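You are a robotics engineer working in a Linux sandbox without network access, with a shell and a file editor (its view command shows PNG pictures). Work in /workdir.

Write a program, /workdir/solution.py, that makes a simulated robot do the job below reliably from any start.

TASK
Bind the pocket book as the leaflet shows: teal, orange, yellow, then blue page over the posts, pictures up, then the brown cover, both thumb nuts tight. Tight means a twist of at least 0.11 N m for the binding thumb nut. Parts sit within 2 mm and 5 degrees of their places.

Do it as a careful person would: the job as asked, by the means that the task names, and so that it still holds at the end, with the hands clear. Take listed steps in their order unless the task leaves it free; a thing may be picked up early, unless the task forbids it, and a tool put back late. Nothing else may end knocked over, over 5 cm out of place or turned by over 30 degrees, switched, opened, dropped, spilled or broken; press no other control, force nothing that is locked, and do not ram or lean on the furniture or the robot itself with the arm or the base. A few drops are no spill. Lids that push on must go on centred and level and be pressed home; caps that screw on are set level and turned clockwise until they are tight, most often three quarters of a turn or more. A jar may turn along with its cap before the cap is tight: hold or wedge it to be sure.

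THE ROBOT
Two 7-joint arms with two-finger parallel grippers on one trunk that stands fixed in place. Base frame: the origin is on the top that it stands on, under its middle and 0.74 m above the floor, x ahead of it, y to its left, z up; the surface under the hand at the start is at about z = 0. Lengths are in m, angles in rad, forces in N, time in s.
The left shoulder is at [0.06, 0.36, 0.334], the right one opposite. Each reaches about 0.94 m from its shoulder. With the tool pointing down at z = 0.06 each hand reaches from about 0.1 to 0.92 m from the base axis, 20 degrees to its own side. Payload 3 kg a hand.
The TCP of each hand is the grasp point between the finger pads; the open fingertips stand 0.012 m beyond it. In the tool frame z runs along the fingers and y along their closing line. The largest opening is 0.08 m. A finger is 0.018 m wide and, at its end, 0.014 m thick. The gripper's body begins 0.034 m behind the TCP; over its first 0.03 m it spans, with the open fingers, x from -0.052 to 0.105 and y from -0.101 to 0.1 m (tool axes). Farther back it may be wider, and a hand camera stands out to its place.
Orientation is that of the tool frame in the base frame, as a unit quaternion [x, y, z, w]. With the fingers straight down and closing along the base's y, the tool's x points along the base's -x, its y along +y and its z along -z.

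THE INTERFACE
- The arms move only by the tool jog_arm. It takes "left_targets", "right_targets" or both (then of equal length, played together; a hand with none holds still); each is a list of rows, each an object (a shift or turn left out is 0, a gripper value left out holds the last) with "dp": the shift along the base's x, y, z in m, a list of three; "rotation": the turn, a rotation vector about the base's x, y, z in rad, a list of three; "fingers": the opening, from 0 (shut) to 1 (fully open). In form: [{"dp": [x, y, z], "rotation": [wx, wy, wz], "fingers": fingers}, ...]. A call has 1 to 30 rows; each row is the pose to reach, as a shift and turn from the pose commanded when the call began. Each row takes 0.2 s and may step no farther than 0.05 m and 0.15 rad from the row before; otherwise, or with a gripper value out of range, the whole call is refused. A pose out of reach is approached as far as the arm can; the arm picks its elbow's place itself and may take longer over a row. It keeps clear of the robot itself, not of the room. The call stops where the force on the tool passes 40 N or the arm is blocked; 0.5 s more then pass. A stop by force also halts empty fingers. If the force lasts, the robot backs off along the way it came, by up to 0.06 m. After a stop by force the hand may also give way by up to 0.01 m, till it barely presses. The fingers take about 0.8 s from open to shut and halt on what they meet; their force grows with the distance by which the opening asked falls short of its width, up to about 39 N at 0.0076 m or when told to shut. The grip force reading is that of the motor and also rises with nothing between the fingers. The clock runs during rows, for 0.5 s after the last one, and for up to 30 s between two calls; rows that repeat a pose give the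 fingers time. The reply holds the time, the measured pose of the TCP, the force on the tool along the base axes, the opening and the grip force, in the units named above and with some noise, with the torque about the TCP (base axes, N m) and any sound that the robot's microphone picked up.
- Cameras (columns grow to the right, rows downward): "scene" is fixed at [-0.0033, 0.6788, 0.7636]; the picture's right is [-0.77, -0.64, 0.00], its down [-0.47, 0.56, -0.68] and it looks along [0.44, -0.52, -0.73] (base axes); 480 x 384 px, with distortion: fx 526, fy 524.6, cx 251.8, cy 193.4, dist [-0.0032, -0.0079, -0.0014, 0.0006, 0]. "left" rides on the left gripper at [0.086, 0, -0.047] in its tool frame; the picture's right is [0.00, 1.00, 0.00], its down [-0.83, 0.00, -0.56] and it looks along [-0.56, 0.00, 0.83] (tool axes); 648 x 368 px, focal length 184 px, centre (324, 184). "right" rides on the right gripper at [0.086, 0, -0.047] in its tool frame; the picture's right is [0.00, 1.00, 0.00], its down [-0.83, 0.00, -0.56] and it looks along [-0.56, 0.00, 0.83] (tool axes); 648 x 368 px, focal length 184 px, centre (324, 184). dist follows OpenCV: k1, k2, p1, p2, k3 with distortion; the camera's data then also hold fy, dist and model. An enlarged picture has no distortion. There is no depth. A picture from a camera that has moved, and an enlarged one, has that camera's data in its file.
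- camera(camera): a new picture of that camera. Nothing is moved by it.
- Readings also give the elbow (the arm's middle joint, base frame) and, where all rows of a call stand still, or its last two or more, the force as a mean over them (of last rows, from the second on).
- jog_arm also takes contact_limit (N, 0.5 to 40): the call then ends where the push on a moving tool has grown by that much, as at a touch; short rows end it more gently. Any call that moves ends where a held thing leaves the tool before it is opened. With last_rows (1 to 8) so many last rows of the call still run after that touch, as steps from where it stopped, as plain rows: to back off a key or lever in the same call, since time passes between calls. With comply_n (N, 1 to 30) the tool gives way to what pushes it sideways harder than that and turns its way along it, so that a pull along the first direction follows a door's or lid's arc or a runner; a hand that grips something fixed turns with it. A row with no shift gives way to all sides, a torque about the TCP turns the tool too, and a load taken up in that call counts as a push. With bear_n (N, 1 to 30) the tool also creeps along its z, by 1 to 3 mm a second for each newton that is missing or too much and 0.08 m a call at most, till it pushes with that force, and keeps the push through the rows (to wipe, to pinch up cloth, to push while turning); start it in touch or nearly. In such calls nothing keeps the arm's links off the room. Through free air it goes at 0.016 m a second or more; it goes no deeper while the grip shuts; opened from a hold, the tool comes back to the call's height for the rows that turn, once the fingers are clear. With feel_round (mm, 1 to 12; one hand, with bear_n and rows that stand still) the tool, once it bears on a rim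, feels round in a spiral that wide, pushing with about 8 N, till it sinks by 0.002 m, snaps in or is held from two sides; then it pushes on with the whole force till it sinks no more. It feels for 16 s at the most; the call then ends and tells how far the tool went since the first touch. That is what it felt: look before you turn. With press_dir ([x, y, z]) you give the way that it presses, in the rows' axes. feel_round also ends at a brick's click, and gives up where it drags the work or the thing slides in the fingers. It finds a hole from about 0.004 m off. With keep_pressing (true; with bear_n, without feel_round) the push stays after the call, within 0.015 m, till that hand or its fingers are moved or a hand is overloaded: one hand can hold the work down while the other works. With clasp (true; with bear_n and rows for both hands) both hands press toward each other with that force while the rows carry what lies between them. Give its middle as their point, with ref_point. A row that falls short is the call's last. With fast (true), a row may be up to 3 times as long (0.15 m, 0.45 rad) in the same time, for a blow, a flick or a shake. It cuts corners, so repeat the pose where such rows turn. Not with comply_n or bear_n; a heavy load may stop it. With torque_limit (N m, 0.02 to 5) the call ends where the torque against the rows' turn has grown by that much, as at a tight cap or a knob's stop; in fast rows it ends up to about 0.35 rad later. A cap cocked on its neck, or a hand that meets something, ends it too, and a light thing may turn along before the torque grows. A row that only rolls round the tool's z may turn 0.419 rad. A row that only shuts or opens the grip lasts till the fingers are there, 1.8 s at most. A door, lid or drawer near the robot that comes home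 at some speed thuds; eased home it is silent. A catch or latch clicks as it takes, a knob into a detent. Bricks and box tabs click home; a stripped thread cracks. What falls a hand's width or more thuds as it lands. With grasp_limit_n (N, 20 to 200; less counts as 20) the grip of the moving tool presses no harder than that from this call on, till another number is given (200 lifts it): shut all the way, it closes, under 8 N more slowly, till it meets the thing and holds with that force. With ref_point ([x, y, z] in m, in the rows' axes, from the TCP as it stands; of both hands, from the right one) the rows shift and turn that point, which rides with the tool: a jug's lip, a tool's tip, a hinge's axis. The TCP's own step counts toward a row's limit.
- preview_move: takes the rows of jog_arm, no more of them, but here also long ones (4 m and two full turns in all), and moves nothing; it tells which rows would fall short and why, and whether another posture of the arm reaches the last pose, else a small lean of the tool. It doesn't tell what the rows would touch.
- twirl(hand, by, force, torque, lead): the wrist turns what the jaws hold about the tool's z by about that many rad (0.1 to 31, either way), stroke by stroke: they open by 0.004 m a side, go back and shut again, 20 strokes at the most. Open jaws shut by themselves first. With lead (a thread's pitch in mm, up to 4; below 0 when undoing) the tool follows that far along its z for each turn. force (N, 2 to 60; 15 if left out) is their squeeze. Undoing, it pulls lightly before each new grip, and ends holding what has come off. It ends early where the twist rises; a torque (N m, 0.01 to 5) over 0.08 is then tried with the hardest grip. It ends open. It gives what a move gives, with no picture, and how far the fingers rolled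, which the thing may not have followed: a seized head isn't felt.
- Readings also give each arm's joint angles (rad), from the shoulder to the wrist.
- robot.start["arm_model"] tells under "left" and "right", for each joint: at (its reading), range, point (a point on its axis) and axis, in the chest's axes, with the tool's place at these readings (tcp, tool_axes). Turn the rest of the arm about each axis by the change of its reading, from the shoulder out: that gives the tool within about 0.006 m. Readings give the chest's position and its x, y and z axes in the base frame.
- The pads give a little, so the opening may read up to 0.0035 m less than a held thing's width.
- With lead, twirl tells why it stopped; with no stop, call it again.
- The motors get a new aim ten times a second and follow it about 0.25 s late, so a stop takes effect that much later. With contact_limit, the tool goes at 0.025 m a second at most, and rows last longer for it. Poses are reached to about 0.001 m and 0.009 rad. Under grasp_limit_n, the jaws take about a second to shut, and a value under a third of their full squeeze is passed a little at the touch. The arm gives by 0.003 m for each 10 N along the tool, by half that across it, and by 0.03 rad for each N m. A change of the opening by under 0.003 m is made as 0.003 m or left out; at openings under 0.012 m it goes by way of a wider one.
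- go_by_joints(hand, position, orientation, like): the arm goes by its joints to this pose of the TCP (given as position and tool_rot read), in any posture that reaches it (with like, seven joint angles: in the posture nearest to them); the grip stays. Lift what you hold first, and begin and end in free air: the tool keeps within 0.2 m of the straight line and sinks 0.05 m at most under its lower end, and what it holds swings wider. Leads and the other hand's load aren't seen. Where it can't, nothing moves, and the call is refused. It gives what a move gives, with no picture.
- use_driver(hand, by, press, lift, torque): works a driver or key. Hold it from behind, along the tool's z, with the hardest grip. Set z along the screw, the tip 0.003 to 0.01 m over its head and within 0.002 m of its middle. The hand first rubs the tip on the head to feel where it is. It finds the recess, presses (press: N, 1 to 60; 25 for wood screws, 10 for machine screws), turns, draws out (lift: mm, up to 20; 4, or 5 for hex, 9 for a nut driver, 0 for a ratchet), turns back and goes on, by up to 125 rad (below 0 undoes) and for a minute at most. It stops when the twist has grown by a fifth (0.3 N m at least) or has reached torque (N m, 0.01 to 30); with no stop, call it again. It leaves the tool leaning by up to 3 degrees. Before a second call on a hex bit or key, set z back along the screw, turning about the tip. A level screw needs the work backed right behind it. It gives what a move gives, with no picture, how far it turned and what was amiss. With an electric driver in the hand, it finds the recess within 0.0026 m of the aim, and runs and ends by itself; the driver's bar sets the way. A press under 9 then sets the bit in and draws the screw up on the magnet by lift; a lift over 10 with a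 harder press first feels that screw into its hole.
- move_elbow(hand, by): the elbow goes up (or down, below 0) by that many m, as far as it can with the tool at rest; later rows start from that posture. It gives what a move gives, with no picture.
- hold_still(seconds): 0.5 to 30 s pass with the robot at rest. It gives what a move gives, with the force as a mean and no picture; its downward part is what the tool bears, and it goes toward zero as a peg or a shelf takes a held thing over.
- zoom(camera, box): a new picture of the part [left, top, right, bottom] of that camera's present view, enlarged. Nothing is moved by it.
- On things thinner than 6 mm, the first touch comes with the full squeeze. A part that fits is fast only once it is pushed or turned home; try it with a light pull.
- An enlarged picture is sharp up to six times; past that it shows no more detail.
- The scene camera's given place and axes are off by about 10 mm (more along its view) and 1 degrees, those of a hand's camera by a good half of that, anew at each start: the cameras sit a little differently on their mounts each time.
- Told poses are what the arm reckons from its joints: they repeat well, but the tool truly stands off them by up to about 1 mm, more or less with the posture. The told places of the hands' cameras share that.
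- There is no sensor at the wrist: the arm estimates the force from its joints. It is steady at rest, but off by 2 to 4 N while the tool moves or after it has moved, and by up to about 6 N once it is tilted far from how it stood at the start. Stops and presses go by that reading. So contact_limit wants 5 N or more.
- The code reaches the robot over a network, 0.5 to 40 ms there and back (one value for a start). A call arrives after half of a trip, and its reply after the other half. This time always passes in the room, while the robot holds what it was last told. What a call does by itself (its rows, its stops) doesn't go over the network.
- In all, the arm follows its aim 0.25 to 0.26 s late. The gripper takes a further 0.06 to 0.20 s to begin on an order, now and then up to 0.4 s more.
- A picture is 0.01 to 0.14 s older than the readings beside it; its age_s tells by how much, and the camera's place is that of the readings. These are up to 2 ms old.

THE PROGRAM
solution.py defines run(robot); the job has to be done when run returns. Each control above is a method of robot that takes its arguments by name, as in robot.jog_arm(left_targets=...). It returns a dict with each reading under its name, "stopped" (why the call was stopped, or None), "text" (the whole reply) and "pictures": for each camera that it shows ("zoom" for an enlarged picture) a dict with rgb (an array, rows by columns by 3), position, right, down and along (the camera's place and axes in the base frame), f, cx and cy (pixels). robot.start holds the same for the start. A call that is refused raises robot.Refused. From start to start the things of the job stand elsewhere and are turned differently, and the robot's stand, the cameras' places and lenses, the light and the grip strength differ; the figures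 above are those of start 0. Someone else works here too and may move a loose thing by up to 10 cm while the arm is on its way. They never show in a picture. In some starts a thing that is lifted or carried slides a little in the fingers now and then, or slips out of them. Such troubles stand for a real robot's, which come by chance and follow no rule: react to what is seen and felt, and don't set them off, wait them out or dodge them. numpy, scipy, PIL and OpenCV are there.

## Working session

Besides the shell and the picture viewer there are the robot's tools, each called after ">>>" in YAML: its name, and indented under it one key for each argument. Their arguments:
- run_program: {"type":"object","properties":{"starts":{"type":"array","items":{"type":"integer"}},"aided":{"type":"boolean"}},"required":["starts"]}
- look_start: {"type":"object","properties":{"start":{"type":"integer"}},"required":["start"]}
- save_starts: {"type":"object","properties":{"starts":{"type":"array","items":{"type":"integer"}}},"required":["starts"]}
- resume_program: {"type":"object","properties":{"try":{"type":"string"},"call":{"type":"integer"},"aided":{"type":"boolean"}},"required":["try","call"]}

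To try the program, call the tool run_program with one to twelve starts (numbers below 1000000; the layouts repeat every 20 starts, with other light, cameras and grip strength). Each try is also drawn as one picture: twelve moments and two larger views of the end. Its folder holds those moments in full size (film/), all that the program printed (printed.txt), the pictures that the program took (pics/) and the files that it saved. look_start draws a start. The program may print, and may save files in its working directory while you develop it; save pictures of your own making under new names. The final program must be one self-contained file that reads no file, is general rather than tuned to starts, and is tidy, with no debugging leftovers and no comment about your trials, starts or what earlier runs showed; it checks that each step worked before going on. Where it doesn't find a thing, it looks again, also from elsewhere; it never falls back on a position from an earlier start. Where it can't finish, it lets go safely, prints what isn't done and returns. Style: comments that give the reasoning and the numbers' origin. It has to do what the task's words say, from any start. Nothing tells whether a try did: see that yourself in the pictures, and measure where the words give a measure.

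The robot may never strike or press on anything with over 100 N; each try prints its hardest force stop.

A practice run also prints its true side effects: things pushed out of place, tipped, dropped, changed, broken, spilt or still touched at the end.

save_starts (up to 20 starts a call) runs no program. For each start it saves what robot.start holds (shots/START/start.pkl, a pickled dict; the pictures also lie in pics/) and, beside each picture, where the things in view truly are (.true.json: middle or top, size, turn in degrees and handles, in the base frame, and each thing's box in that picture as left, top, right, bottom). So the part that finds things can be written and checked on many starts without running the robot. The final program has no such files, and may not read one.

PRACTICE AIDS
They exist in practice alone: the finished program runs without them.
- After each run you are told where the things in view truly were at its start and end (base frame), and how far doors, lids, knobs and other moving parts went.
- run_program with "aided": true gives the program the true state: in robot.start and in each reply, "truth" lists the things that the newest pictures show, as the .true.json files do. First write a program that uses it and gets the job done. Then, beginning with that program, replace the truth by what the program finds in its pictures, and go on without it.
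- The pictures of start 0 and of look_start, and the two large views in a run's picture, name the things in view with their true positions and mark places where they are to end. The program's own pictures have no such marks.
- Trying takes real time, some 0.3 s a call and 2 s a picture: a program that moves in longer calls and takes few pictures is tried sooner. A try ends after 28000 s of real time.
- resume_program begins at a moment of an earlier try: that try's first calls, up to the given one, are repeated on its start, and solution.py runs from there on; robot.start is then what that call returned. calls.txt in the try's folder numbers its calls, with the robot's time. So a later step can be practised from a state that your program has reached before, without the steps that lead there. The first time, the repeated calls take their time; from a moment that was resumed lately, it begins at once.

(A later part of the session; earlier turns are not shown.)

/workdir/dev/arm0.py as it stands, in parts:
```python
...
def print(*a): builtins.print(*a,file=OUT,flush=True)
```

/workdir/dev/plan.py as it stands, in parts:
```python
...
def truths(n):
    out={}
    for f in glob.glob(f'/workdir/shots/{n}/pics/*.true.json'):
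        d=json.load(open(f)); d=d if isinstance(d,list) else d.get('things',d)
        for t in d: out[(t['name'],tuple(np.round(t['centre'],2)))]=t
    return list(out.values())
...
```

```bash
cd /workdir; sed -n 1,340p src/f_job.py
```

```text
# ---------------------------------------------------------------- the job

Grip = namedtuple("Grip", "pose width opening")   # the pose is the tool's, in the thing's frame
HOVER = 40 * MM          # the last look before a grasp is taken from this far above it
FINGERTIP = (9, 12)      # mm from the TCP to a fingertip's corner, across and along the tool
# Near the table the hand can lean from camera low to camera high by this much.
TILTS = (-0.4, 0.8)

PITCH = 0.8 * MM / (2 * np.pi)   # the thread's travel per rad: an M5 post
# The wrist's headings, from the bearing of the post, between which a long stroke
# runs clockwise; both are 0.5 rad short of the joint's stops.
STROKE = (2.85, -1.45)
# Beside the other hand there is room for a sixth of a turn: two of the twelve facets of a nut's rim.
SHORT_STROKE = np.pi / 3
NUT_OPENING = 34 * MM
# Two pads on the facets of a 22 mm rim bear about 0.01 N m for each newton of squeeze
# before they slip. With 26 N that is over twice the 0.11 N m asked, and strips no thread.
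LIGHT, TWISTING, FIRM = 20, 26, 36

# The right hand moves the book by its middle, between the nuts, with one pad on two tabs.
BOOK_GRIPS = [Grip(tool((0, -4 * MM, 15 * MM), yaw), 60 * MM, 78 * MM) for yaw in (0, np.pi)]
# While one nut is tightened the left hand holds the book's other end, leaning
# well away: on the blue tab at one end, above the teal tab at the other.
BOOK_HOLDS = [Grip(tool((55 * MM, -4 * MM, 16.5 * MM), 0, 0.9), 60 * MM, 80 * MM),
              Grip(tool((-57 * MM, 0, 23 * MM), np.pi, 0.9), 52 * MM, 80 * MM)]


class Binder(Bench):
    """The left hand threads the sheets and holds the book; the right hand fits the nuts."""

    def __init__(self, robot):
        super().__init__(robot)
        self.failed = []     # tool poses at which a grasp has gone wrong
        self.tight = set()   # the posts whose nuts are tight

    # ------------------------------------------------------------ taking and putting down

    def can_take(self, hand, thing, grip, strained=True):
        goal = thing.pose @ grip.pose
        if any(np.linalg.norm((goal - other)[:3, 3]) < 6 * MM and np.linalg.norm(turn_of(inverse(other) @ goal)) < 0.4
               for other in self.failed):
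            return False
        return (self.is_clear(hand, goal, grip.opening) and self.is_clear(hand, goal, grip.width, [thing])
                and hand.reaches(goal, strained) and hand.reaches(raised(goal, HOVER), strained)
                and all(self.is_clear(hand, raised(goal, up * MM), grip.opening) for up in (6, 15, 28)))

    def pick(self, hand, thing, grips, slack, squeeze):
        """Take a thing with the first grip there is room for. It is looked at from
        above and again between the open fingers, since it may be moved at any time."""
        for _ in range(10):
            grip = next((grip for strained in (False, True) for grip in grips(thing)
                         if self.can_take(hand, thing, grip, strained)), None)
            if grip is None and self.failed:
                self.failed = []
                continue
            if grip is None:
                raise Cramped(f"there is no room for the fingers at the {thing.name}")
            goal = thing.pose @ grip.pose
            if not (self.visit(hand, [raised(goal, HOVER)], opening=grip.opening) and hand.can_pass(goal)):
                self.failed.append(goal)
                continue
            if not self.track(thing, [hand.look(thing, margin=15 * MM)], slack, 5 * MM):
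                raise Setback(f"the {thing.name} isn't where it was")
            planned, goal = goal, thing.pose @ grip.pose
            if np.linalg.norm((goal - planned)[:2, 3]) < 4 * MM and self.can_take(hand, thing, grip):
                break
        else:
            raise Cramped(f"no grip on the {thing.name} can be reached")
        dev_note("grip", p6(grip.pose), round(grip.opening, 4), "at", p6(goal))  #DEV
        self.failed.append(goal)   # till the step has worked
        # A grip that only just gets over a sheet's edge is taken on down to what the sheet
        # lies on. If that is another sheet, the fingers could pass its edge and take it too.
        deeper = 0
        if thing.name != "nut" and carry(grip.pose, make_fingers(grip.width).hull)[:, 2].min() > 0:
            stacked = any(thing.distance(other) < 3 * MM for other in self.things(thing, self.board))
            deeper = (0.5 if stacked else 3) * MM
        hand.feel(raised(goal, 15 * MM), step=0.02)
        if hand.stopped or not hand.feel(raised(goal, -deeper), step=(2 if deeper else 5) * MM):
            if hand.pose[2, 3] > goal[2, 3] + (1 if deeper else 2.5) * MM:
                raise Setback(f"a finger met something beside the {thing.name}")
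            hand.move(raised(hand.aim, 0.4 * MM), pressing=True)
        before = thing.place.copy()
        if not self.track(thing, [hand.look(thing)], slack, 2 * MM) or np.linalg.norm(thing.place - before) > 3 * MM:
            raise Setback(f"the {thing.name} has moved")
        hand.grasp(grip.width, squeeze)
        held = inverse(hand.pose) @ thing.pose
        held[1, 3] = inverse(grip.pose)[1, 3]   # shutting has centred it
        hand.load, hand.grip, hand.source = thing, held, hand.pose
        return grip

    def measure_load(self, hand, slack):
        """See how the thing lies in the fingers, since it may slide there."""
        thing = hand.load
        view = hand.look(thing, margin=12 * MM)
        if not self.track(thing, [view], slack, 3 * MM):
            guesses = [hand.pose @ pose((x * MM, 0, z * MM), (0, pitch, 0)) @ hand.grip
                       for x in (0, -7, 7) for z in (0, 6) for pitch in (0, -0.25, 0.25)]
            if best_fit(thing, guesses, slack * 3, [view], 4 * MM, [], enough=0.75) < SEEN:
                thing.pose = hand.pose @ hand.grip
                raise Setback(f"the {thing.name} can't be made out in the fingers")
        hand.grip = inverse(hand.pose) @ thing.pose

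    def release(self, hand):
        """Open the fingers a little and rise clear."""
        hand.load = None
        hand.set_fingers(min(hand.opening + 12 * MM, hand.FULL_OPENING))
        hand.go(raised(hand.aim, HOVER))

    def put_down(self, hand, goal):
        self.travel(hand, raised(goal, 12 * MM), step=0.03)
        hand.feel(goal, step=3 * MM)
        self.release(hand)

    def withdraw(self, hand):
        """After a setback: put down what is still held, and get the hand clear."""
        holding = hand.load and hand.opening > 10 * MM
        try:
            if holding and hand.load.name == "nut":
                self.stand_nut(hand.load)
            elif holding:
                self.put_down(hand, raised(hand.source, 3 * MM))   # it may have slid down by that much
        except Setback:
            if hand.load and hand.opening > 10 * MM:
                hand.feel(raised(hand.aim, 20 * MM - hand.aim[2, 3]))
        hand.load = None
        if hand.shut:
            hand.set_fingers(min(hand.opening + 8 * MM, hand.FULL_OPENING))
        if hand.aim[2, 3] < 0.09:
            hand.move(raised(hand.aim, HOVER), step=0.02)

    def persist(self, hand, step, tries):
        """Do a step, and after a setback again, telling it that it has to look anew."""
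        for attempt in range(tries):
            try:
                step(attempt > 0)
                return self.failed.clear()
            except (Setback, hand.robot.Refused) as setback:
                print(f"Setback: {setback}")
                dev_note("SETBACK", setback)  #DEV
                self.withdraw(hand)
        raise Setback(f"{tries} tries failed")

    # ------------------------------------------------------------ pages and cover

    def seat(self, height=0.0):
        """The next layer's pose on the book, or so much above it."""
        return raised(self.posts, stack_height(self.bound) * MM + height)

    def release_height(self, held):
        """How far above its seat a sheet is let go: the fingertips, which reach
        below it, stay just over the layer beneath."""
        return max(1.5 * MM, 1.2 * MM - carry(inverse(held), make_fingers(0).hull)[:, 2].min())

    def sheet_grips(self, sheet):
        """Grips on a sheet's long edges that also serve at the book, the best first."""
        options = []
        for (depth, cost), tilt, along, yaw in product([(3, 0), (1, 2), (-1.3, 4)], (0, 0.2, 0.45, 0.6, 0.75),
                                                       range(-49, 50, 7), (0, np.pi)):
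            # The pad is 18 mm wide: it goes wholly on the tab or wholly off it.
            from_tab = abs(along - TABS.get(sheet.name, 1000))
            if 3 < from_tab < 22:
                continue
            tab = 8 * (from_tab <= 3)
            height = FINGERTIP[0] * np.sin(tilt) + FINGERTIP[1] * np.cos(tilt) - depth
            relative = tool(np.array([along, -tab / 2, height]) * MM, yaw, tilt)
            # A leaned hand looks straight down at the sheet, but holds a shallow grip by a corner only.
            cost += abs(along) / 20 + 3 * abs(tilt - (CAMERA_DOWN if depth == 3 else 0)) + tab / 40 + yaw / 10
            options += [(cost + (9 - room) / 5, Grip(relative, (SHEET[1] + tab) * MM, (SHEET[1] + tab + 2 * room) * MM))
                        for room in (7, 4, 2.5)]
        for _, grip in sorted(options, key=lambda option: option[0]):
            if self.is_clear(self.left, sheet.pose @ grip.pose, grip.opening):
                goal = self.seat(self.release_height(inverse(grip.pose))) @ grip.pose
                if (self.left.reaches(goal) and self.left.reaches(raised(goal, HOVER))
                        and self.is_clear(self.left, goal, grip.width + 4 * MM, [sheet], 0.5 * MM)):
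                    yield grip

    def holes(self, sheet):
        """How far a sheet's holes are from their seats: the larger miss sideways, and both heights."""
        holes = np.pad(POSTS, ((0, 0), (0, 1))) * MM
        miss = carry(inverse(self.seat()) @ sheet.pose, holes) - holes
        return np.linalg.norm(miss[:, :2], axis=1).max(), miss[:, 2]

    def thread(self, sheet):
        """Carry the held sheet to the book and let it go low down on the posts."""
        hand = self.left
        # Pinched by its long edges, a sheet can slide and pitch, but not turn otherwise.
        slack = np.array([3 * MM, MM, 2 * MM, 0.02, 0.1, 0.02])
        tips = (POST_TOP - stack_height(self.bound)) * MM
        side = np.sign((inverse(self.posts) @ sheet.pose)[1, 3])

        def holding(height, x=0, y=0):
            return self.seat(height) @ pose((x, y, 0)) @ inverse(hand.grip)

        for _ in range(3):
            # From above the book the sheet hides it, so the book is checked on from beside it.
            # That view is good to a millimetre only; what was measured from above is better.
            self.travel(hand, holding(tips + 11 * MM, 0, side * 0.068), step=0.03)
            before = self.book.pose
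            if not self.track_book([hand.look(self.book)]):
                raise Setback("the book has moved")
            if np.linalg.norm((self.book.points - self.book.at(before).points)[:, :2], axis=1).max() < 1.5 * MM:
                self.shift_book(before)
            self.travel(hand, holding(tips + 11 * MM), step=0.03)
            self.measure_load(hand, slack)
            low = holding(self.release_height(hand.grip))
            if not (hand.reaches(low, True) and self.is_clear(hand, low, hand.opening + 4 * MM, [sheet], 0.5 * MM)):
                raise Setback(f"the {sheet.name} sheet has slid too far in the fingers")
            hand.go(holding(tips + 3 * MM))
            # The chamfers catch a hole from 1.1 mm off; a small circling on the way over them adds 0.5 mm.
            hand.feel(*[holding(tips + (1 - 0.35 * k) * MM, 0.7 * MM * np.cos(2.4 * k), 0.7 * MM * np.sin(2.4 * k))
                        for k in range(8)], holding(tips - 3 * MM), pressing=True)
            # A hole that has caught on a tip isn't felt: the sheet just pitches in the fingers.
            self.measure_load(hand, slack)
            dev_note("over tips", self.holes(sheet)[0] * 1000, self.holes(sheet)[1] * 1000, "tips", tips, hand.stopped)  #DEV
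            if self.holes(sheet)[1].max() < tips - 1.2 * MM:
                any(hand.feel(holding(self.release_height(hand.grip)), step=3 * MM) for _ in range(3))
                self.measure_load(hand, slack)
                miss, heights = self.holes(sheet)
                dev_note("threading", round(miss * 1000, 2), heights * 1000, "tips", tips, hand.stopped)  #DEV
                if miss < 2.5 * MM and heights.max() < min(tips - 2.5 * MM, self.release_height(hand.grip) + 3 * MM):
                    return self.release(hand)
            hand.go(raised(hand.aim, tips + 11 * MM - self.holes(sheet)[1].min()), step=0.01)
        raise Setback(f"the {sheet.name} sheet doesn't go over the posts")

    def push_out(self, sheet):
        """A dropped sheet may lie too close to its neighbours for the fingers, or lean on
        them. Pushed lengthwise with the shut fingertips, first one end gets clear of them;
        pushed once more, it lies across the board's edge, where it can't lean sideways."""
        hand, options = self.left, []
        for sense, length, across, (yaw, tilt), depth in product(
                (1, -1), (42, 25), (0, 10, -10, 20, -20), [(0, 0), (0, 0.3), (0, 0.55), (np.pi, 0), (np.pi, -0.3)], (4, 1.5)):
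            end = carry(sheet.pose, np.array([-sense * SHEET[0] / 2, across, THICKNESS[sheet.name]]) * MM)
            axes = level(end, np.arctan2(*(sense * sheet.pose[1::-1, 0])))
            # The fingertips' front edge starts 6 mm short of the sheet's end, depth below its top.
            tips = make_fingers(0).at(tool((0, 0, 0), yaw, tilt)).points
            front = tips[tips[:, 2] < tips[:, 2].min() + 4 * MM, 0].max()
            start = axes @ tool((-front - 6 * MM, 0, -tips[:, 2].min() - depth * MM), yaw, tilt)
            shift = axes[:3, 0] * length * MM
            # Best is about 0.085 m out of the row, on the side away from the robot.
            out = (sheet.place + shift - self.board.place)[0]
            cost = abs(abs(out) - 0.085) / 0.01 + 2 * (out < 0) + abs(across) / 10 + abs(tilt) + (4 - depth) / 4
            options.append((cost, start, pose(shift + axes[:3, 0] * 6 * MM) @ start, sheet.at(pose(shift) @ sheet.pose)))
        for _, start, end, moved in sorted(options, key=lambda option: option[0]):
            if (all(self.is_clear(hand, row, 0, [sheet], 0.7 * MM) for row in hand.way(start, end, 12 * MM))
                    and all(self.is_clear(hand, raised(start, up * MM), 0, (), 0.7 * MM) for up in (0, 15))
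                    and all(hand.reaches(goal, True) for goal in (start, end, raised(start, HOVER)))
                    and not (self.leaflet and moved.distance(self.leaflet) < 10 * MM)
                    and self.visit(hand, [raised(start, 20 * MM)], opening=0)):
                dev_note("push", p6(start), p6(end))  #DEV
                if hand.feel(start):
                    hand.feel(end)
                hand.move(pose(4 * MM * unit((start - end)[:3, 3])) @ hand.aim)
                return hand.go(raised(hand.aim, HOVER))

    def is_seated(self, sheet):
        miss, heights = self.holes(sheet)
        dev_note("seated?", round(miss * 1000, 2), heights * 1000, round(lean_of(sheet.pose), 3))  #DEV
        return miss < 2 * MM and np.abs(heights).max() < 1.5 * MM and lean_of(sheet.pose) < 0.04

    def bind(self, name, anew):
        """Put the next page or the cover on the posts."""
        hand, sheet = self.left, self.sheets[name]
        if anew or sheet.pose is None:
            self.find_sheet(sheet)
            if not self.is_seated(sheet):
                self.find_book(hand)
        if not self.is_seated(sheet):
            if lean_of(sheet.pose) > np.pi / 2:
                raise Setback(f"the {name} sheet lies face down")
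            try:
                self.pick(hand, sheet, self.sheet_grips, FLAT, 25)
            except Cramped:
                self.push_out(sheet)
                raise
            self.thread(sheet)
            sheet.pose = self.seat()
        views = [hand.look(sheet, self.book)]
        if not (self.track(sheet, views, FLAT * (1, 1, 2, 4, 4, 1), 2.5 * MM) and self.is_seated(sheet)):
            raise Setback(f"the {name} sheet doesn't lie on the book")
        del self.sheets[name]
        self.bound += 1
        self.book = make_book(self.bound).at(self.posts)
        self.track_book(views, MM)
        self.track_posts(views)

    # ------------------------------------------------------------ getting a nut onto its post

    def post_foot(self, post):
        """The point of a post that is level with the cover's top."""
        return carry(self.posts, np.array([*POSTS[post], stack_height(self.bound)]) * MM)

    def nut_grips(self, nut):
        """Grips across a nut's rim, the best first. Only one along its axis can
        screw it on; with any other it is first stood upright somewhere."""
        axis = nut.pose[:3, 2] if lean_of(nut.pose) > UPRIGHT else UP
        nut.pose = level(nut.place, np.arctan2(axis[1], axis[0])) @ pose(turn=(0, np.arccos(axis[2]), 0))
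        options = []
        for spin, pitch, depth in product(np.radians(np.arange(0, 360, 15)), np.arange(-15, 16) / 5, (3, 1)):
            # The fingertips pass the middle of the rim, 9 mm up the nut, by depth.
            relative = tool((0, 0, 9 * MM), spin, pitch) @ pose((0, 0, (depth - FINGERTIP[1]) * MM))
            goal = nut.pose @ relative
            lean, roll = np.pi - lean_of(goal), abs(goal[2, 1])
            if lean < 0.9 and roll < 0.35:
                cost = (10 * abs(pitch - np.clip(pitch, *TILTS)) + 4 * (pitch != 0) + lean + 2 * roll + (3 - depth) / 2
                        + abs(self.right.heading(goal) - self.right.heading(self.right.aim)) / 5)
                options += [(cost + (9 - room) / 5, Grip(relative, NUT_WIDTH * MM, (NUT_WIDTH + 2 * room) * MM))
                            for room in (8, 4)]
        return [grip for _, grip in sorted(options, key=lambda option: option[0])]

    def stand_nut(self, nut):
        """Set the held nut down as nearly upright as the hand can, on the nearest
        open, level place where upright fingers can take it again."""
        hand = self.right
        tilt = np.clip(np.arctan2(hand.grip[0, 2], -hand.grip[2, 2]), *TILTS)
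        room = Thing("room", [cylinder((0, 0), 70, (1, 40))])
        spots = [nut.place + (x, y, 0) for x in np.arange(-10, 11) * 0.02 for y in np.arange(-10, 11) * 0.02]
        for spot in sorted(spots, key=lambda spot: np.linalg.norm(spot - nut.place)):
            room.pose = level((*spot[:2], self.ground(spot, nut)))
            if not (all(abs(self.ground(point, nut) - room.place[2]) < MM for point in room.points[:40:5])
                    and room.place[2] < (BOARD_TOP + 2) * MM
                    and all(room.distance(thing) > 0 for thing in self.things(nut))):
                continue
            regrip = tool(room.place + 18 * MM * UP, hand.bearing(spot))
            if not (all(hand.reaches(raised(regrip, up)) for up in (-0.03, 0.08))
                    and self.is_roomy(hand, pose((0.03, 0, 0)) @ regrip)):
                continue
            for yaw in sorted(hand.bearing(spot) + np.arange(-3, 7) / 2, key=lambda y: abs(y - hand.heading(hand.aim))):
                goal = tool((0, 0, 0), yaw, tilt)
                lowest = min(part.points[:, 2].min() for part in (nut.at(goal @ hand.grip), hand.fingers.at(goal)))
                goal = pose(room.place - (*(goal @ hand.grip)[:2, 3], lowest - 1.2 * MM)) @ goal
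                if (hand.reaches(goal) and hand.reaches(raised(goal, 0.06))
                        and self.is_clear(hand, goal, NUT_OPENING, [nut])):
                    dev_note("stand", p6(goal @ hand.grip), round(tilt, 2))  #DEV
                    return self.put_down(hand, goal)
        raise Setback("there is no place to stand the nut")

    def offer_nut(self, nut, post):
        """Put the held nut on a post. False if it doesn't sit true in the fingers."""
```

```bash
cd /workdir; sed -n 341,660p src/f_job.py; cat dev/hooks.py dev/build.py dev/plan.py
```

```text
        hand = self.right
        slack = np.array([0.7 * MM, 0.7 * MM, 0.7 * MM, 0.05, 0.05, 0.01])
        tip = (POST_TOP - stack_height(self.bound)) * MM

        def over_post(height):
            upright = tool((0, 0, 0), hand.bearing(self.post_foot(post)) + STROKE[0])
            return pose(self.post_foot(post) + height * UP - (upright @ hand.grip)[:3, 3]) @ upright

        self.travel(hand, over_post(tip + 14 * MM), step=0.03)
        for _ in range(3):
            self.measure_load(hand, slack)
            dev_note("held nut", p6(hand.grip), round(lean_of(nut.pose), 3))  #DEV
            if lean_of(nut.pose) > 0.07 or np.linalg.norm(hand.grip[:2, 3]) > 4 * MM or hand.grip[2, 3] > 22 * MM:
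                return False
            views = [hand.look(self.book)]
            if not self.track_book(views, 3 * MM):
                raise Setback("the book has moved")
            self.track_posts(views)
            hand.go(over_post(tip + 2 * MM))
            # The nut slides about 3 mm down the post before the thread stops it.
            hand.feel(over_post(tip - 6 * MM), step=1.5 * MM, pressing=True)
            depth = tip - (nut.place - self.post_foot(post))[2]
            dev_note("offered", round(depth * 1000, 2), hand.stopped)  #DEV
            if hand.opening < 10 * MM:
                raise Setback("the nut has slipped out of the fingers")
            if 1.6 * MM < depth < 5 * MM:
                hand.load, hand.aim = None, hand.aim if hand.stopped else over_post(tip - depth)
                self.nuts.remove(nut)
                self.on_post[post] = nut
                return True
            hand.go(raised(hand.aim, 14 * MM + depth), step=0.01)
        return False

    def measure_gap(self, post):
        """How far a nut on its post stands off the cover, to about 0.7 mm. One view can't
        tell the nut's height from its distance, but the book in it tells where the post is."""
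        nut = self.on_post[post]
        views = [self.right.look(self.book, nut, margin=12 * MM)]
        if not (self.track_book(views, 3 * MM) or self.track_book(views, 8 * MM)):
            raise Setback("the book has moved")
        nut.pose = level((*self.post_foot(post)[:2], nut.place[2]))
        if not self.track(nut, views, np.array([0.05 * MM, 0.05 * MM, 2 * MM, 0.01, 0.01, 0.01]), 2 * MM):
            raise Setback("the nut isn't to be seen on its post")
        return nut.place[2] - self.post_foot(post)[2]

    def meet_nut(self, post, heading):
        """Bring the open fingers round a nut on its post, and give its gap."""
        hand, nut = self.right, self.on_post[post]
        # Fingers that have just let go of it are better centred on it than the camera can tell.
        slack = 2.5 * MM if np.linalg.norm((nut.place - hand.aim[:3, 3])[:2]) < 8 * MM else 0

        def around():
            middle = hand.aim[:2, 3] if np.linalg.norm((nut.place - hand.aim[:3, 3])[:2]) < slack else nut.place[:2]
            # The fingertips go 8 mm down the rim, which leaves them room over the cover's gears.
            return tool((*middle, nut.place[2] + (NUT_HEIGHT + 4.3) * MM), heading)

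        if hand.shut:
            hand.set_fingers(NUT_OPENING)
        if np.linalg.norm((around() - hand.aim)[:3, 3]) > 8 * MM:
            slack = 0
            self.travel(hand, raised(around(), 12 * MM), opening=NUT_OPENING)
            if not hand.feel(around()):
                raise Setback("a finger met something beside the nut")
        else:
            hand.go(around())
        gap = self.measure_gap(post)
        if np.linalg.norm((around() - hand.pose)[:3, 3]) > 1.2 * MM:
            hand.go(around())
        return gap

    def run_down(self, post):
        """Spin a nut down in long strokes. The book lies loose and would spin along
        with a seated nut, so this ends about 0.8 mm short."""
        hand, nut = self.right, self.on_post[post]
        first, last = hand.bearing(nut.place) + np.array(STROKE)
        gaps = []
        for _ in range(12):
            # The errors of the views from a stroke's two ends largely cancel.
            gap = np.mean([*gaps, self.meet_nut(post, first)])
            dev_note("gap", round(gap * 1000, 2), dev_rel(nut))  #DEV
            if gap < 1.1 * MM:
                return hand.go(raised(hand.aim, HOVER))
            hand.grasp(NUT_WIDTH * MM, FIRM)
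            turn, start = min(first - last, (gap - 0.8 * MM) / PITCH), tool(hand.aim[:3, 3], first)
            end = raised(start @ level((0, 0, 0), turn), -turn * PITCH)
            # Aiming 2.5 mm deeper pushes with 5 N, which starts the thread and keeps the book still.
            # Under that the hand also gives way by a sixth as much, away from its shoulder.
            push = pose(-2.5 * MM * (UP + level((0, 0, 0), hand.bearing(nut.place))[:3, 0] / 6))
            if not hand.move(push @ start, push @ end, pressing=True):
                raise Setback(f"the stroke was stopped: {hand.stopped}")
            hand.move(end, opening=NUT_OPENING, pressing=True)
            hand.set_fingers(NUT_OPENING)
            nut.pose = raised(nut.pose, -turn * PITCH)
            gaps = [self.measure_gap(post)]
        raise Setback("the nut doesn't run down")

    def check_post(self, post):
        """See whether there is a nut on a post; one may have been left or have dropped there."""
        self.on_post.pop(post, None)
        nut = make_nut().at(level(self.post_foot(post) + 2.5 * MM * UP))
        views = self.look_round(self.right, nut, 0.14, 2, 10 * MM)
        if (self.track(nut, views, np.array([MM, MM, 3 * MM, 0.1, 0.1, 0.01]), 3 * MM)
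                and np.linalg.norm((nut.place - self.post_foot(post))[:2]) < 2 * MM):
            self.on_post[post] = nut

    def fit_nut(self, post, anew):
        """Fetch a nut, put it on a post and run it most of the way down."""
        hand, nut = self.right, None
        if anew:
            self.find_book(hand)
            self.check_post(post)
        # A long stroke walks the book by a millimetre or two; it has to stay on its mat.
        self.slide_book(self.home, 25 * MM)
        for _ in range(6):
            if post in self.on_post:
                return self.run_down(post)
            nut = self.find_nut(nut)
            grip = self.pick(hand, nut, self.nut_grips, np.array([3 * MM, 3 * MM, 0.3 * MM, 0.03, 0.03, 0.01]), FIRM)
            if not (grip.pose[2, 2] < -0.999 and self.offer_nut(nut, post)):
                hand.go(raised(hand.aim, 20 * MM))
                self.stand_nut(nut)
        raise Setback("the nut doesn't get onto its post")

    # ------------------------------------------------------------ tightening

    def slide_book(self, goal, tolerance):
        """Move the book on its mat till no part of it is farther than a tolerance from a pose."""
        hand = self.right
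        for _ in range(4):
            miss = np.linalg.norm((self.book.points - self.book.at(goal).points)[:, :2], axis=1).max()
            dev_note("book miss", round(miss * 1000, 1))  #DEV
            if miss < tolerance:
                return
            grips = [grip for grip in BOOK_GRIPS if all(hand.reaches(end @ grip.pose) for end in (self.book.pose, goal))]
            if not grips:
                raise Setback("the right hand can't reach the book's middle")
            grip = min(grips, key=lambda grip: abs(hand.heading(self.book.pose @ grip.pose) - hand.heading(hand.aim)))
            self.travel(hand, raised(self.book.pose @ grip.pose, HOVER), opening=grip.opening)
            if not self.track_book([hand.look(self.book, margin=15 * MM)], 4 * MM):
                raise Setback("the book isn't where it was")
            if not hand.feel(self.book.pose @ grip.pose):
                raise Setback("a finger met something beside the book")
            hand.grasp(grip.width, LIGHT)
            # It is eased off the mat a little, or lifted over the mat's edge if it has got off it.
            height = goal[2, 3] + (0.5 * MM if abs(goal[2, 3] - self.book.place[2]) < 3 * MM else 6 * MM)
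            hand.go(*[raised(end, height - end[2, 3]) @ grip.pose for end in (self.book.pose, goal)], step=0.01)
            hand.move(goal @ grip.pose, pressing=True)
            self.shift_book(goal)
            self.release(hand)
            if not self.track_book([hand.look(self.book, margin=15 * MM)], 4 * MM):
                raise Setback("the book hasn't come along")
        raise Setback("the book doesn't stay where it is put")

    def hold_way(self, post, book):
        """The left hand's poses on its way in to hold the book at a pose: from the
        side, since the right hand is in front of it and the leaflet behind."""
        axes = book @ level((0, 0, 0), np.pi * post)
        return [axes @ pose(shift) @ inverse(axes) @ book @ BOOK_HOLDS[post].pose
                for shift in [(0.02, 0.2, 0.15), (0.02, 0.1, 0.1), (0.02, 0, 0.06), (0, 0, 0)]]

    def work_pose(self, post):
        """How the book is to lie for tightening a nut: with that nut toward the robot,
        and turned so that the left wrist, which leans the other way, misses the leaflet."""
        def room(book):
            palm = self.left.palm.at(book @ BOOK_HOLDS[post].pose)
            return min(palm.distance(self.leaflet), 10 * MM) if self.leaflet else 0

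        poses = [level(self.home[:3, 3] - (back * MM, 0, 0), yaw + np.pi * post)
                 for back, yaw in product((10, 20), (0.4, 0.5, 0.3, 0.6, 0.7, 0.2))]
        for book in sorted(poses, key=room, reverse=True):
            if (all(self.left.reaches(goal) for goal in self.hold_way(post, book))
                    and any(self.right.reaches(book @ grip.pose) for grip in BOOK_GRIPS)):
                dev_note("work pose", p6(book), "room", round(room(book) * 1000))  #DEV
                return book
        raise Setback("there is no way to hold the book with both hands")

    def short_stroke(self, steps):
        """Take the nut between the fingers, turn it clockwise in steps and go back
        with them open. Gives the openings that were read while they were shut."""
        hand, start = self.right, self.right.aim
        hand.grasp(NUT_WIDTH * MM, TWISTING)
        widths = [hand.opening]
        for step in range(1, steps + 1):
            if not hand.move(start @ level((0, 0, 0), SHORT_STROKE * step / steps), pressing=True):
                raise Setback(f"the stroke was stopped: {hand.stopped}")
            widths.append(hand.opening)
        hand.set_fingers(NUT_OPENING)
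        dev_stroke(self, steps, widths)  #DEV
        if not hand.move(raised(start, -SHORT_STROKE * PITCH), pressing=True):
            raise Setback(f"the hand was stopped on its way back: {hand.stopped}")
        return widths

    def turn_tight(self, gap):
        """The arm's torque reading is too coarse for 0.11 N m, so the grip serves as a
        torque limiter. When its pads slip they ride over the corners between the rim's
        facets, which opens and shuts them by 0.45 mm. The opening may read in steps of
        0.23 mm, so less than two such steps is only a hint, to be followed by a closer look."""
        slipped, turned = False, 0
        # The pages give by 0.5 mm under the nut, and the gap may be 0.8 mm more than measured.
        for _ in range(int((max(gap, -0.5 * MM) + 1.6 * MM) / (SHORT_STROKE * PITCH))):
            widths = self.short_stroke(7 if slipped else 3)
            if slipped and np.ptp(widths) > 0.35 * MM:
                return
            slipped = min(np.diff(widths).max(), -np.diff(widths).min()) > 0.12 * MM
            turned += not slipped
            if turned > 1:
                self.tight.clear()   # the pages are squeezed further, which eases the other nut
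        if not slipped:
            raise Setback("the nut doesn't get tight")

    def tighten(self, post, anew):
        """Hold the book with the left hand and turn a nut tight with the right."""
        right, left, nut = self.right, self.left, self.on_post[post]
        self.rest(left)
        if anew:
            self.find_book(right)
        self.slide_book(self.work_pose(post), 5 * MM)
        # The strokes run to both sides of where the hands' bodies lie parallel.
        middle = np.arctan2(*((self.book.pose @ BOOK_HOLDS[post].pose)[:3, 3] - self.post_foot(post))[1::-1])
        self.meet_nut(post, middle)
        way = self.hold_way(post, self.book.pose)
        self.travel(left, way[0], opening=BOOK_HOLDS[post].opening)
        if not left.can_pass(*way[1:]):
            raise Setback("the left hand can't get to the book")
        try:
            left.go(*way[1:3])
            if not left.feel(way[3]):
                raise Setback("the left hand met something on its way to the book")
            left.grasp(BOOK_HOLDS[post].width, FIRM)
            dev_note("holding", round(left.opening * 1000, 1), left.force, left.elbow)  #DEV
            # Taking hold has moved the book a little.
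            self.measure_gap(post)
            right.go(tool((*nut.place[:2], right.aim[2, 3]), middle + SHORT_STROKE / 2))
            gap = self.meet_nut(post, middle + SHORT_STROKE / 2)
            dev_note("gap", round(gap * 1000, 2), dev_rel(nut))  #DEV
            self.turn_tight(gap)
            nut.place[2] = self.post_foot(post)[2]
            gap = self.measure_gap(post)
            dev_note("gap at end", round(gap * 1000, 2), dev_rel(nut))  #DEV
            if gap > MM:
                raise Setback("the nut has stuck before it is down on the cover")
            self.tight.add(post)
        finally:
            if right.shut:
                right.set_fingers(NUT_OPENING)
            left.set_fingers(BOOK_HOLDS[post].opening)
            left.go(*[goal for goal in way[2::-1] if goal[2, 3] > left.aim[2, 3] - 5 * MM] or way[:1])
            self.rest(left)
        right.go(raised(right.aim, HOVER))

    def put_book_back(self, anew):
        self.rest(self.left)
        if anew:
            self.find_book(self.right)
        self.slide_book(self.home, 1.5 * MM)

    # ------------------------------------------------------------ all of it

    def ready_right(self):
        """Calibrate the right camera, also from both ends of the long strokes."""
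        hand, point = self.right, self.book.place + (0, 0, 0.095)
        self.overview(hand)
        self.calibrate(hand, also=[tool(point, hand.bearing(point) + yaw) for yaw in STROKE])

    def work(self):
        # The hands start close over the leaflet's top.
        for hand in (self.left, self.right):
            hand.go(raised(hand.aim, 0.06))
        self.rest(self.right)
        self.persist(self.left, lambda anew: self.survey(), 3)
        dev_stage(self, "pages")  #DEV
        for name in ORDER[self.bound:]:
            self.persist(self.left, lambda anew: self.bind(name, anew), 14)
        self.rest(self.left)
        dev_stage(self, "nuts")  #DEV
        self.persist(self.right, lambda anew: self.ready_right(), 3)
        for post in range(len(POSTS)):
            self.persist(self.right, lambda anew: self.fit_nut(post, anew), 10)
        dev_stage(self, "tighten")  #DEV
        # The nuts are turned by turns till one is found still tight after the other.
        try:
            for post in (0, 1) * 4:
                self.persist(self.right, lambda anew: self.tighten(post, anew), 4)
                if len(self.tight) == len(POSTS):
                    return
            raise Setback("the nuts don't stay tight")
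        finally:
            self.persist(self.right, self.put_book_back, 3)

    def leave(self):
        """Let go of all and take the hands away."""
        for hand in (self.right, self.left):
            try:
                self.withdraw(hand)
                self.rest(hand)
            except (Setback, hand.robot.Refused) as setback:
                print(f"The {hand.side} hand couldn't be taken to its rest: {setback}")


def run(robot):
    binder = Binder(robot)
    try:
        binder.work()
        print("The book is bound, and both nuts are tight.")
    except (Setback, robot.Refused) as setback:
        print(f"Stopped: {setback}. Not on the posts: {', '.join(ORDER[binder.bound:]) or 'nothing'}. "
              f"Nuts not tight: {len(POSTS) - len(binder.tight)}.")
    binder.leave()


# ---------------------------------------------------------------- DEV hooks
import pickle as _pk, traceback as _tb, time as _time
np.set_printoptions(precision=2, suppress=True, linewidth=220)
_D = dict(out=None, truth=None, clock=0, calls=0, views=[], elbow={}, job=None)
class _Stop(Exception): pass
def p6(T): return np.r_[T[:3, 3] * 1000, np.degrees(turn_of(T))]
def _true(thing):
    if not _D['truth'] or thing.pose is None: return ''
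    key = {'book': 'back', 'board': 'board'}.get(thing.name, thing.name)
    c = [t for t in _D['truth'] if key in t['name']]
    if not c: return ''
    mid = carry(thing.pose, {'nut': (0, 0, .007), 'book': (0, 0, .0137), 'board': (0, 0, .0095), 'brown': (0, 0, .002)}.get(thing.name, (0, -.004, .0015)))
    t = min(c, key=lambda t: np.linalg.norm(t['centre'] - mid))
    return ' err%s%s tilt %d/%d' % (np.round((mid - t['centre']) * 1000, 1), '' if key == 'nut' else ' yaw %.1f' % np.degrees(wrap(yaw_of(thing.pose) - np.radians(t['yaw'] + 90))), np.degrees(lean_of(thing.pose)) + .5, t['tilt'])
def dev_note(*a):
    a = ['%s@%s%s' % (x.name, None if x.pose is None else np.round(p6(x.pose), 1), _true(x)) if isinstance(x, Thing) else x for x in a]
    print('%3d %5.1f' % (_D['calls'], _D['clock']), *a, file=_D['out'], flush=True)
def dev_rel(nut):
    T = _D['truth']
    if not T: return ''
    n = [t for t in T if 'nut' in t['name']]; b = [t for t in T if 'back' in t['name']]
    if not n or not b: return ''
    n = min(n, key=lambda t: np.linalg.norm((t['centre'] - nut.place)[:2]))
    return 'rel %d nz %.0f book %d' % ((n['yaw'] - b[0]['yaw']) % 360, n['centre'][2] * 1000, b[0]['yaw'] + 90)
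def dev_view(hand, view, reply):
    j = _D['job']
    _D['views'].append(dict(call=_D['calls'], side=hand.side, told=view.told, f=view.f, centre=view.centre, tool=hand.pose, opening=hand.opening, correction=hand.correction, wood=hand.wood,
                            truth=reply.get('truth'), bound=j.bound, things=[(t.name, t.pose.copy()) for t in j.things()], leaflet=j.leaflet and j.leaflet.pose, posts=j.posts))
def dev_stroke(job, squeeze, widths):
    r = ''
    if _D['truth'] and DEV_REL:
        job.right.robot.zoom(camera='right', box=[270, 150, 378, 211]); n = min(job.on_post.values(), key=lambda n: np.linalg.norm(n.place - job.right.pose[:3, 3])); r = dev_rel(n)
    dev_note('   stroke', squeeze, ' '.join('%.1f' % (w * 1000) for w in widths), r)
DEV_REL = True
def dev_move(hand, goal, reply):
    if 'out of reach' in reply['text']: dev_note('   OOR', [l for l in reply['text'].splitlines() if 'out of reach' in l][0][:200])
    miss = (hand.pose - goal)[:3, 3] * 1000
    if hand.stopped or np.linalg.norm(miss) > 4: dev_note('   move', hand.side, 'at', p6(hand.pose), 'miss', miss, 'F', hand.force, str(hand.stopped)[:110])
def dev_stage(job, stage):
    dev_note('STAGE', stage, job.leaflet or '', 'cpu %.0f' % _time.process_time())
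    if stage in DEV_STOP: raise _Stop()
    if stage in DEV_HOOK: DEV_HOOK[stage](job)
class _Robot:
    def __init__(s, r):
        s._r, s.Refused, s.start = r, r.Refused, dict(r.start); _D['truth'] = r.start.get('truth')
        if 'left' not in (r.start.get('pictures') or {}):
            s.start['pictures'] = {h: r.camera(camera=h)['pictures'][h] for h in ('left', 'right')}
    def __getattr__(s, name):
        def call(**kw):
            try: r = getattr(s._r, name)(**kw)
            except s.Refused as e: dev_note('REFUSED', name, e); raise
            _D['calls'] += 1; _D['clock'] = r.get('clock', _D['clock'])
            if r.get('truth'): _D['truth'] = r['truth']
            for k in r:
                if any(w in k for w in ('sound', 'heard', 'leant', 'crack', 'click', 'thud', 'microphone')): dev_note('   SOUND', k, str(r[k])[:100])
                elif k not in _D.setdefault('keys', set()) and not any(w in k for w in ('times;', 'stopped in', 'fall short', 'every row', 'joints allow')): _D['keys'].add(k); _D['calls'] > 1 and dev_note('   newkey', k, str(r[k])[:100])
            if name == 'preview_move' and 'fall short' in r['text']: dev_note('   preview', r['text'][:170])
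            for h in ('left', 'right'):
                if h + '_elbow' in r:
                    e = np.array(r[h + '_elbow']); m = _D['elbow'].setdefault(h, [e.copy(), e.copy()]); np.minimum(m[0], e, m[0]); np.maximum(m[1], e, m[1])
            return r
        return call
_run, _init = run, Binder.__init__
def _init2(s, robot): _init(s, robot); _D['job'] = s
Binder.__init__ = _init2
DEV_STOP, DEV_HOOK = (), {}
def run(robot):
    _D['out'] = open('dbg.txt', 'w')
    try: _run(_Robot(robot))
    except _Stop: pass
    except Exception: dev_note('CRASH', _tb.format_exc()); print('CRASH')
    dev_note('END elbows', _D['elbow'], 'cpu %.0f' % _time.process_time())
    _pk.dump(_D['views'], open('views.pkl', 'wb'))
"""build.py final | dev [extra.py ...] ['python line']"""
import sys,glob,os
src=''.join(open(f).read() for f in sorted(glob.glob('/workdir/src/*.py')))
if sys.argv[1]=='final': src=''.join(l for l in src.splitlines(True) if '#DEV' not in l)
else:
    src+=open('/workdir/dev/hooks.py').read()
    for a in sys.argv[2:]: src+='\n'+(open(a).read() if os.path.exists(a) else a)+'\n'
compile(src,'solution.py','exec'); open('/workdir/solution.py','w').write(src); print(len(src.splitlines()),'lines')
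"""offline planning harness: Binder with a mock robot and true poses"""
import sys,glob,pickle,json,time,types
import numpy as np
src=''.join(open(f).read() for f in sorted(glob.glob('/workdir/src/*.py')))
exec(compile(src,'src','exec'))
np.set_printoptions(precision=2,suppress=True,linewidth=200)
def p6(T): return np.r_[T[:3,3]*1000,np.degrees(turn_of(T))]
VERB=[False]
def dev_note(*a):
    if VERB[0]: print(*a)
def dev_move(*a): pass
class Mock:
    class Refused(Exception): pass
    def __init__(s,n): s.start=pickle.load(open(f'/workdir/shots/{n}/start.pkl','rb'))
    def preview_move(s,**k): return dict(text='ok')
def truths(n):
    out={}
    for f in glob.glob(f'/workdir/shots/{n}/pics/*.true.json'):
        d=json.load(open(f)); d=d if isinstance(d,list) else d.get('things',d)
        for t in d: out[(t['name'],tuple(np.round(t['centre'],2)))]=t
    return list(out.values())
def setup(n,bound=5):
    b=Binder(Mock(n)); T=truths(n)
    bd=[t for t in T if 'back cover' in t['name']][0]; c=np.array(bd['centre']); yaw=np.radians(bd['yaw']+90)
    b.board.pose=level((c[0],c[1],0),yaw); b.home=level((c[0],c[1],0.019),yaw)
    b.bound=bound; b.book=make_book(bound).at(b.home); b.posts=b.home.copy()
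    ys=dict(orange=-.186,blue=-.102,brown=.102,teal=.186,yellow=.270)
    b.sheets={k:make_sheet(k).at(b.board.pose@pose((0,ys[k],.017))) for k in ORDER[bound:]}
    lf=[t for t in T if 'leaflet' in t['name']]
    if lf:
        lf=lf[0]; b.leaflet=make_leaflet(440).at(level((*lf['centre'][:2],0),np.radians(lf['yaw']+90))@pose((-.097,0,0),(0,-np.pi/3,0)))
    for h in (b.left,b.right): h.pose=RESTS[h.side].copy(); h.aim=h.pose.copy()
    return b,[t for t in T if 'nut' in t['name']]
```

```bash
cd /workdir; cat dev/t17.py; python3 - <<'E'
import json,glob,sys
sys.path.insert(0,'dev')
from plan import *
for n in range(20):
    T=truths(n)
    bd=[t for t in T if 'back cover' in t['name']][0]
    lf=[t for t in T if 'leaflet' in t['name']]
    print(n,'book',np.round(bd['centre'],3),bd['yaw'],'| nuts',[(np.round(t['centre'],3).tolist(),t['tilt'],t['yaw']) for t in T if 'nut' in t['name']],'| leaf',[(np.round(l['centre'],2).tolist(),l['yaw']) for l in lf])
print(truths(1)[0])
E
grep -h "found" runs/0{24,25,39}_start*/dbg.txt | grep nut | cut -c1-150 | head -30
```

```text
exec(open('/workdir/dev/plan.py').read())
from collections import Counter
def why(b,hand,thing,grip):
    goal=thing.pose@grip.pose
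    f,p=make_fingers(grip.opening).at(goal),hand.palm.at(goal)
    if f.points[:,2].min()<MM: return 'finger-table'
    if p.points[:,2].min()<3*MM: return 'palm-table'
    for t in b.things():
        if f.distance(t)<MM: return 'finger-'+t.name
        if p.distance(t)<3*MM: return 'palm-'+t.name
    if not b.is_roomy(hand,goal): return 'roomy'
    if not b.is_clear(hand,goal,grip.width,[thing]): return 'closed'
    if not hand.reaches(goal): return 'reach'
    if not hand.reaches(raised(goal,HOVER)): return 'reach-hover'
    if not all(b.is_clear(hand, raised(goal, up * MM), grip.opening) for up in (6, 15, 28)): return 'up'
    return 'OK'
for n,P in [(1,pose((.217,-.0337,.0052),np.radians([-66.8,-12.1,134.7]))),(18,level((.5078,-.0784,0)))]:
    b,N=setup(n); nut=make_nut().at(P); b.nuts=[nut]
    if n==18: b.leaflet=make_leaflet(460).at(pose((.5169,.1591,0),np.radians([1,-60,1.8])))
    print('axis',P[:3,2])
    G=b.nut_grips(nut); W=[why(b,b.right,nut,g) for g in G]; print(len(G),Counter(W))
    for g,w in list(zip(G,W))[:400]:
        if w in('OK','reach','reach-hover','up'): print(w,p6(nut.pose@g.pose),round(g.opening,3),'pitch %.1f'%np.arccos(-g.pose[2,2]))
0 book [0.32 0.12 0.03] -90.0 | nuts [([0.309, -0.173, 0.016], 0, -158.0), ([0.399, -0.151, 0.016], 0, 45.0)] | leaf [([0.61, 0.07, 0.13], -89.0)]
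1 book [0.32 0.17 0.03] -90.0 | nuts [([0.212, -0.032, 0.01], 51, 151.0), ([0.444, -0.12, 0.007], 0, -135.0)] | leaf [([0.6, 0.13, 0.13], -86.0)]
2 book [0.32 0.13 0.03] -89.0 | nuts [([0.262, -0.146, 0.016], 0, 143.0), ([0.418, -0.158, 0.016], 0, -31.0)] | leaf [([0.6, 0.08, 0.13], -93.0)]
3 book [0.32 0.12 0.03] -90.0 | nuts [([0.23, 0.148, 0.016], 0, -26.0), ([0.474, -0.119, 0.007], 0, 23.0)] | leaf [([0.62, 0.08, 0.13], -87.0)]
4 book [0.27 0.07 0.03] -90.0 | nuts [([0.18, -0.035, 0.016], 0, 161.0), ([0.422, -0.17, 0.007], 0, -172.0)] | leaf [([0.56, 0.06, 0.13], -89.0)]
5 book [0.32 0.11 0.03] -89.0 | nuts [([0.26, -0.184, 0.016], 0, -85.0), ([0.418, -0.133, 0.016], 0, -135.0)] | leaf [([0.6, 0.09, 0.13], -91.0)]
6 book [0.27 0.03 0.03] -90.0 | nuts [([0.156, -0.041, 0.007], 0, 153.0), ([0.356, -0.377, 0.007], 0, -163.0)] | leaf [([0.57, 0.06, 0.13], -92.0)]
7 book [0.32 0.23 0.03] -90.0 | nuts [([0.227, 0.138, 0.016], 0, 17.0), ([0.37, -0.028, 0.016], 0, 16.0)] | leaf [([0.62, 0.36, 0.13], -90.0)]
8 book [0.27 0.17 0.03] -90.0 | nuts [([0.243, -0.128, 0.016], 0, -134.0), ([0.432, -0.094, 0.007], 0, -98.0)] | leaf [([0.56, 0.2, 0.13], -94.0)]
9 book [0.32 0.12 0.03] -90.0 | nuts [([0.204, 0.047, 0.007], 0, 68.0), ([0.379, -0.17, 0.016], 0, 178.0)] | leaf [([0.62, 0.12, 0.13], -88.0)]
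10 book [0.32 0.12 0.03] -90.0 | nuts [([0.224, -0.121, 0.016], 0, 60.0), ([0.343, -0.204, 0.007], 0, 55.0)] | leaf [([0.61, 0.07, 0.13], -90.0)]
11 book [0.32 0.12 0.03] -90.0 | nuts [([0.429, -0.257, 0.007], 0, -11.0)] | leaf [([0.61, 0.12, 0.13], -92.0)]
12 book [0.27 0.07 0.03] -90.0 | nuts [([0.153, 0.059, 0.007], 0, 79.0), ([0.351, -0.228, 0.016], 0, 100.0)] | leaf [([0.58, 0.03, 0.13], -91.0)]
13 book [0.32 0.12 0.03] -90.0 | nuts [([0.392, -0.257, 0.007], 0, 177.0)] | leaf [([0.62, 0.05, 0.13], -87.0)]
14 book [0.32 0.17 0.03] -90.0 | nuts [([0.202, -0.018, 0.007], 0, -83.0), ([0.357, -0.183, 0.007], 0, -92.0)] | leaf [([0.62, 0.28, 0.13], -90.0)]
15 book [0.32 0.07 0.03] -90.0 | nuts [([0.261, -0.172, 0.016], 0, -179.0), ([0.429, -0.229, 0.009], 20, 163.0)] | leaf [([0.6, 0.02, 0.13], -94.0)]
16 book [0.32 0.03 0.03] -90.0 | nuts [([0.204, -0.135, 0.007], 0, 31.0), ([0.318, -0.336, 0.007], 0, -50.0)] | leaf [([0.62, 0.03, 0.13], -91.0)]
17 book [0.27 0.17 0.03] -90.0 | nuts [([0.249, -0.128, 0.016], 0, 165.0), ([0.383, -0.093, 0.011], 90, -87.0)] | leaf [([0.58, 0.17, 0.13], -91.0)]
18 book [0.32 0.17 0.03] -90.0 | nuts [([0.231, -0.013, 0.016], 0, 130.0), ([0.507, -0.078, 0.007], 0, -83.0)] | leaf [([0.61, 0.17, 0.13], -88.0)]
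19 book [0.32 0.12 0.03] -90.0 | nuts [([0.209, 0.126, 0.009], 39, 104.0), ([0.439, -0.203, 0.007], 0, -2.0)] | leaf [([0.61, 0.17, 0.13], -88.0)]
{'name': 'back cover with posts', 'centre': [0.32, 0.175, 0.033], 'size': [0.052, 0.12, 0.027], 'yaw': -90.0, 'tilt': 0, 'foot_top_z': [0.019, 0.047], 'box': [112, 0, 158, 20]}
144 195.5 found 0.77 nut@[ 399.2 -151.6    9.2   -0.6   -1.6   -0. ] err[-0.  -0.6  0.2] tilt 2/0
334 437.9 found 0.84 nut@[ 308.8 -174.     8.5   -1.4    0.5    0.1] err[-0.1 -0.8 -0.5] tilt 1/0
353 470.3 found 0.82 nut@[ 428.8 -235.    -1.    -0.2   -0.4   -0. ] err[ 0.8 -1.  -1. ] tilt 0/0
385 511.0 found 0.83 nut@[378.5 262.4   8.5   1.4  -2.5  -0. ] err[-0.9 -0.8 -0.5] tilt 3/0
122 163.4 found 0.83 nut@[ 444.6 -119.    -0.5   -0.9   -0.2   -0. ] err[ 0.5  1.1 -0.5] tilt 1/0
144 190.3 found 0.81 nut@[ 444.6 -118.8   -0.3   -0.6   -1.4   -0. ] err[ 0.4  1.3 -0.3] tilt 2/0
166 216.6 found 0.81 nut@[ 444.6 -118.8   -0.5   -1.    -1.1   -0. ] err[ 0.5  1.4 -0.5] tilt 2/0
188 242.6 found 0.81 nut@[ 444.6 -119.1   -0.3   -1.    -0.4   -0. ] err[ 0.5  1.  -0.3] tilt 1/0
210 269.8 found 0.82 nut@[ 445.  -118.6   -0.6   -0.7   -1.8   -0. ] err[ 0.7  1.5 -0.6] tilt 2/0
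232 296.0 found 0.78 nut@[ 444.5 -119.     0.1   -1.    -1.6   -0. ] err[0.3 1.1 0.1] tilt 2/0
254 322.3 found 0.81 nut@[ 444.6 -118.9   -0.8   -1.1   -0.3   -0. ] err[ 0.6  1.2 -0.8] tilt 1/0
117 157.2 found 0.74 nut@[ 249.1 -126.     9.3    0.3   -4.8   91.3] err[-0.2  1.6  0.3] tilt 4/0
132 180.0 found 0.79 nut@[328.6 -66.9   9.1  -2.   -2.2  -0. ] err[-0.6  0.3  0.1] tilt 3/0
117 153.8 found 0.77 nut@[ 378.1 -170.2    8.2   -0.7    0.1    0. ] err[-0.9 -0.1 -0.8] tilt 1/0
289 380.2 found 0.79 nut@[203.7  47.    0.1  -0.7  -2.9  -0. ] err[-0.7  0.1  0.1] tilt 3/0
166 164.0 found 0.83 nut@[ 444.3 -121.7   -1.1   -1.1   -1.4   -0. ] err[ 0.2 -1.6 -1.1] tilt 2/0
244 265.4 found 0.82 nut@[217.  -33.7   5.2 -66.8 -12.1 134.7] err[ 0.5 -1.2 -0.5] tilt 52/50
268 287.3 found 0.83 nut@[217.3 -33.7   5.1 -67.  -12.6 134.7] err[ 0.8 -1.2 -0.5] tilt 52/50
292 308.8 found 0.82 nut@[217.2 -33.7   5.2 -66.9 -13.  134.8] err[ 0.7 -1.2 -0.5] tilt 52/50
316 331.7 found 0.81 nut@[216.9 -33.8   5.5 -67.  -12.6 134.6] err[ 0.5 -1.3 -0.2] tilt 52/50
340 354.0 found 0.84 nut@[217.3 -33.9   4.6 -67.  -12.2 134.6] err[ 0.8 -1.3 -1. ] tilt 52/50
364 374.9 found 0.81 nut@[216.9 -33.5   5.4 -66.8 -12.6 134.8] err[ 0.4 -1.  -0.3] tilt 52/50
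388 397.9 found 0.82 nut@[217.1 -33.9   5.3 -77.9   7.2 160. ] err[ 0.7 -1.3 -0.4] tilt 52/50
183 167.0 found 0.79 nut@[ 251.  -126.8    8.5    2.5   -1.6   -0.1] err[ 1.8  0.9 -0.5] tilt 3/0
203 186.2 found 0.78 nut@[210.9 -27.4   8.4  -1.7  -2.1  -0. ] err[ 1.6  0.8 -0.6] tilt 3/0
284 287.1 found 0.77 nut@[377.7 -92.7  10.   -1.6  88.9   1.6] err[ 1.7  0.6 -0.9] tilt 89/90
304 313.3 found 0.82 nut@[ 398.4 -172.6   -0.    -2.5   -1.8   -0. ] err[ 2.2 -0.3 -0. ] tilt 3/0
186 167.9 found 0.81 nut@[507.6 -79.6  -0.9  -1.7   0.8  -0. ] err[ 0.7 -1.4 -0.9] tilt 2/0
223 217.3 found 0.81 nut@[507.7 -79.6  -1.1  -2.1   0.6  -0. ] err[ 0.7 -1.4 -1.1] tilt 2/0
260 264.4 found 0.83 nut@[507.7 -79.6  -1.1  -1.9   0.5  -0. ] err[ 0.8 -1.4 -1.1] tilt 2/0
```

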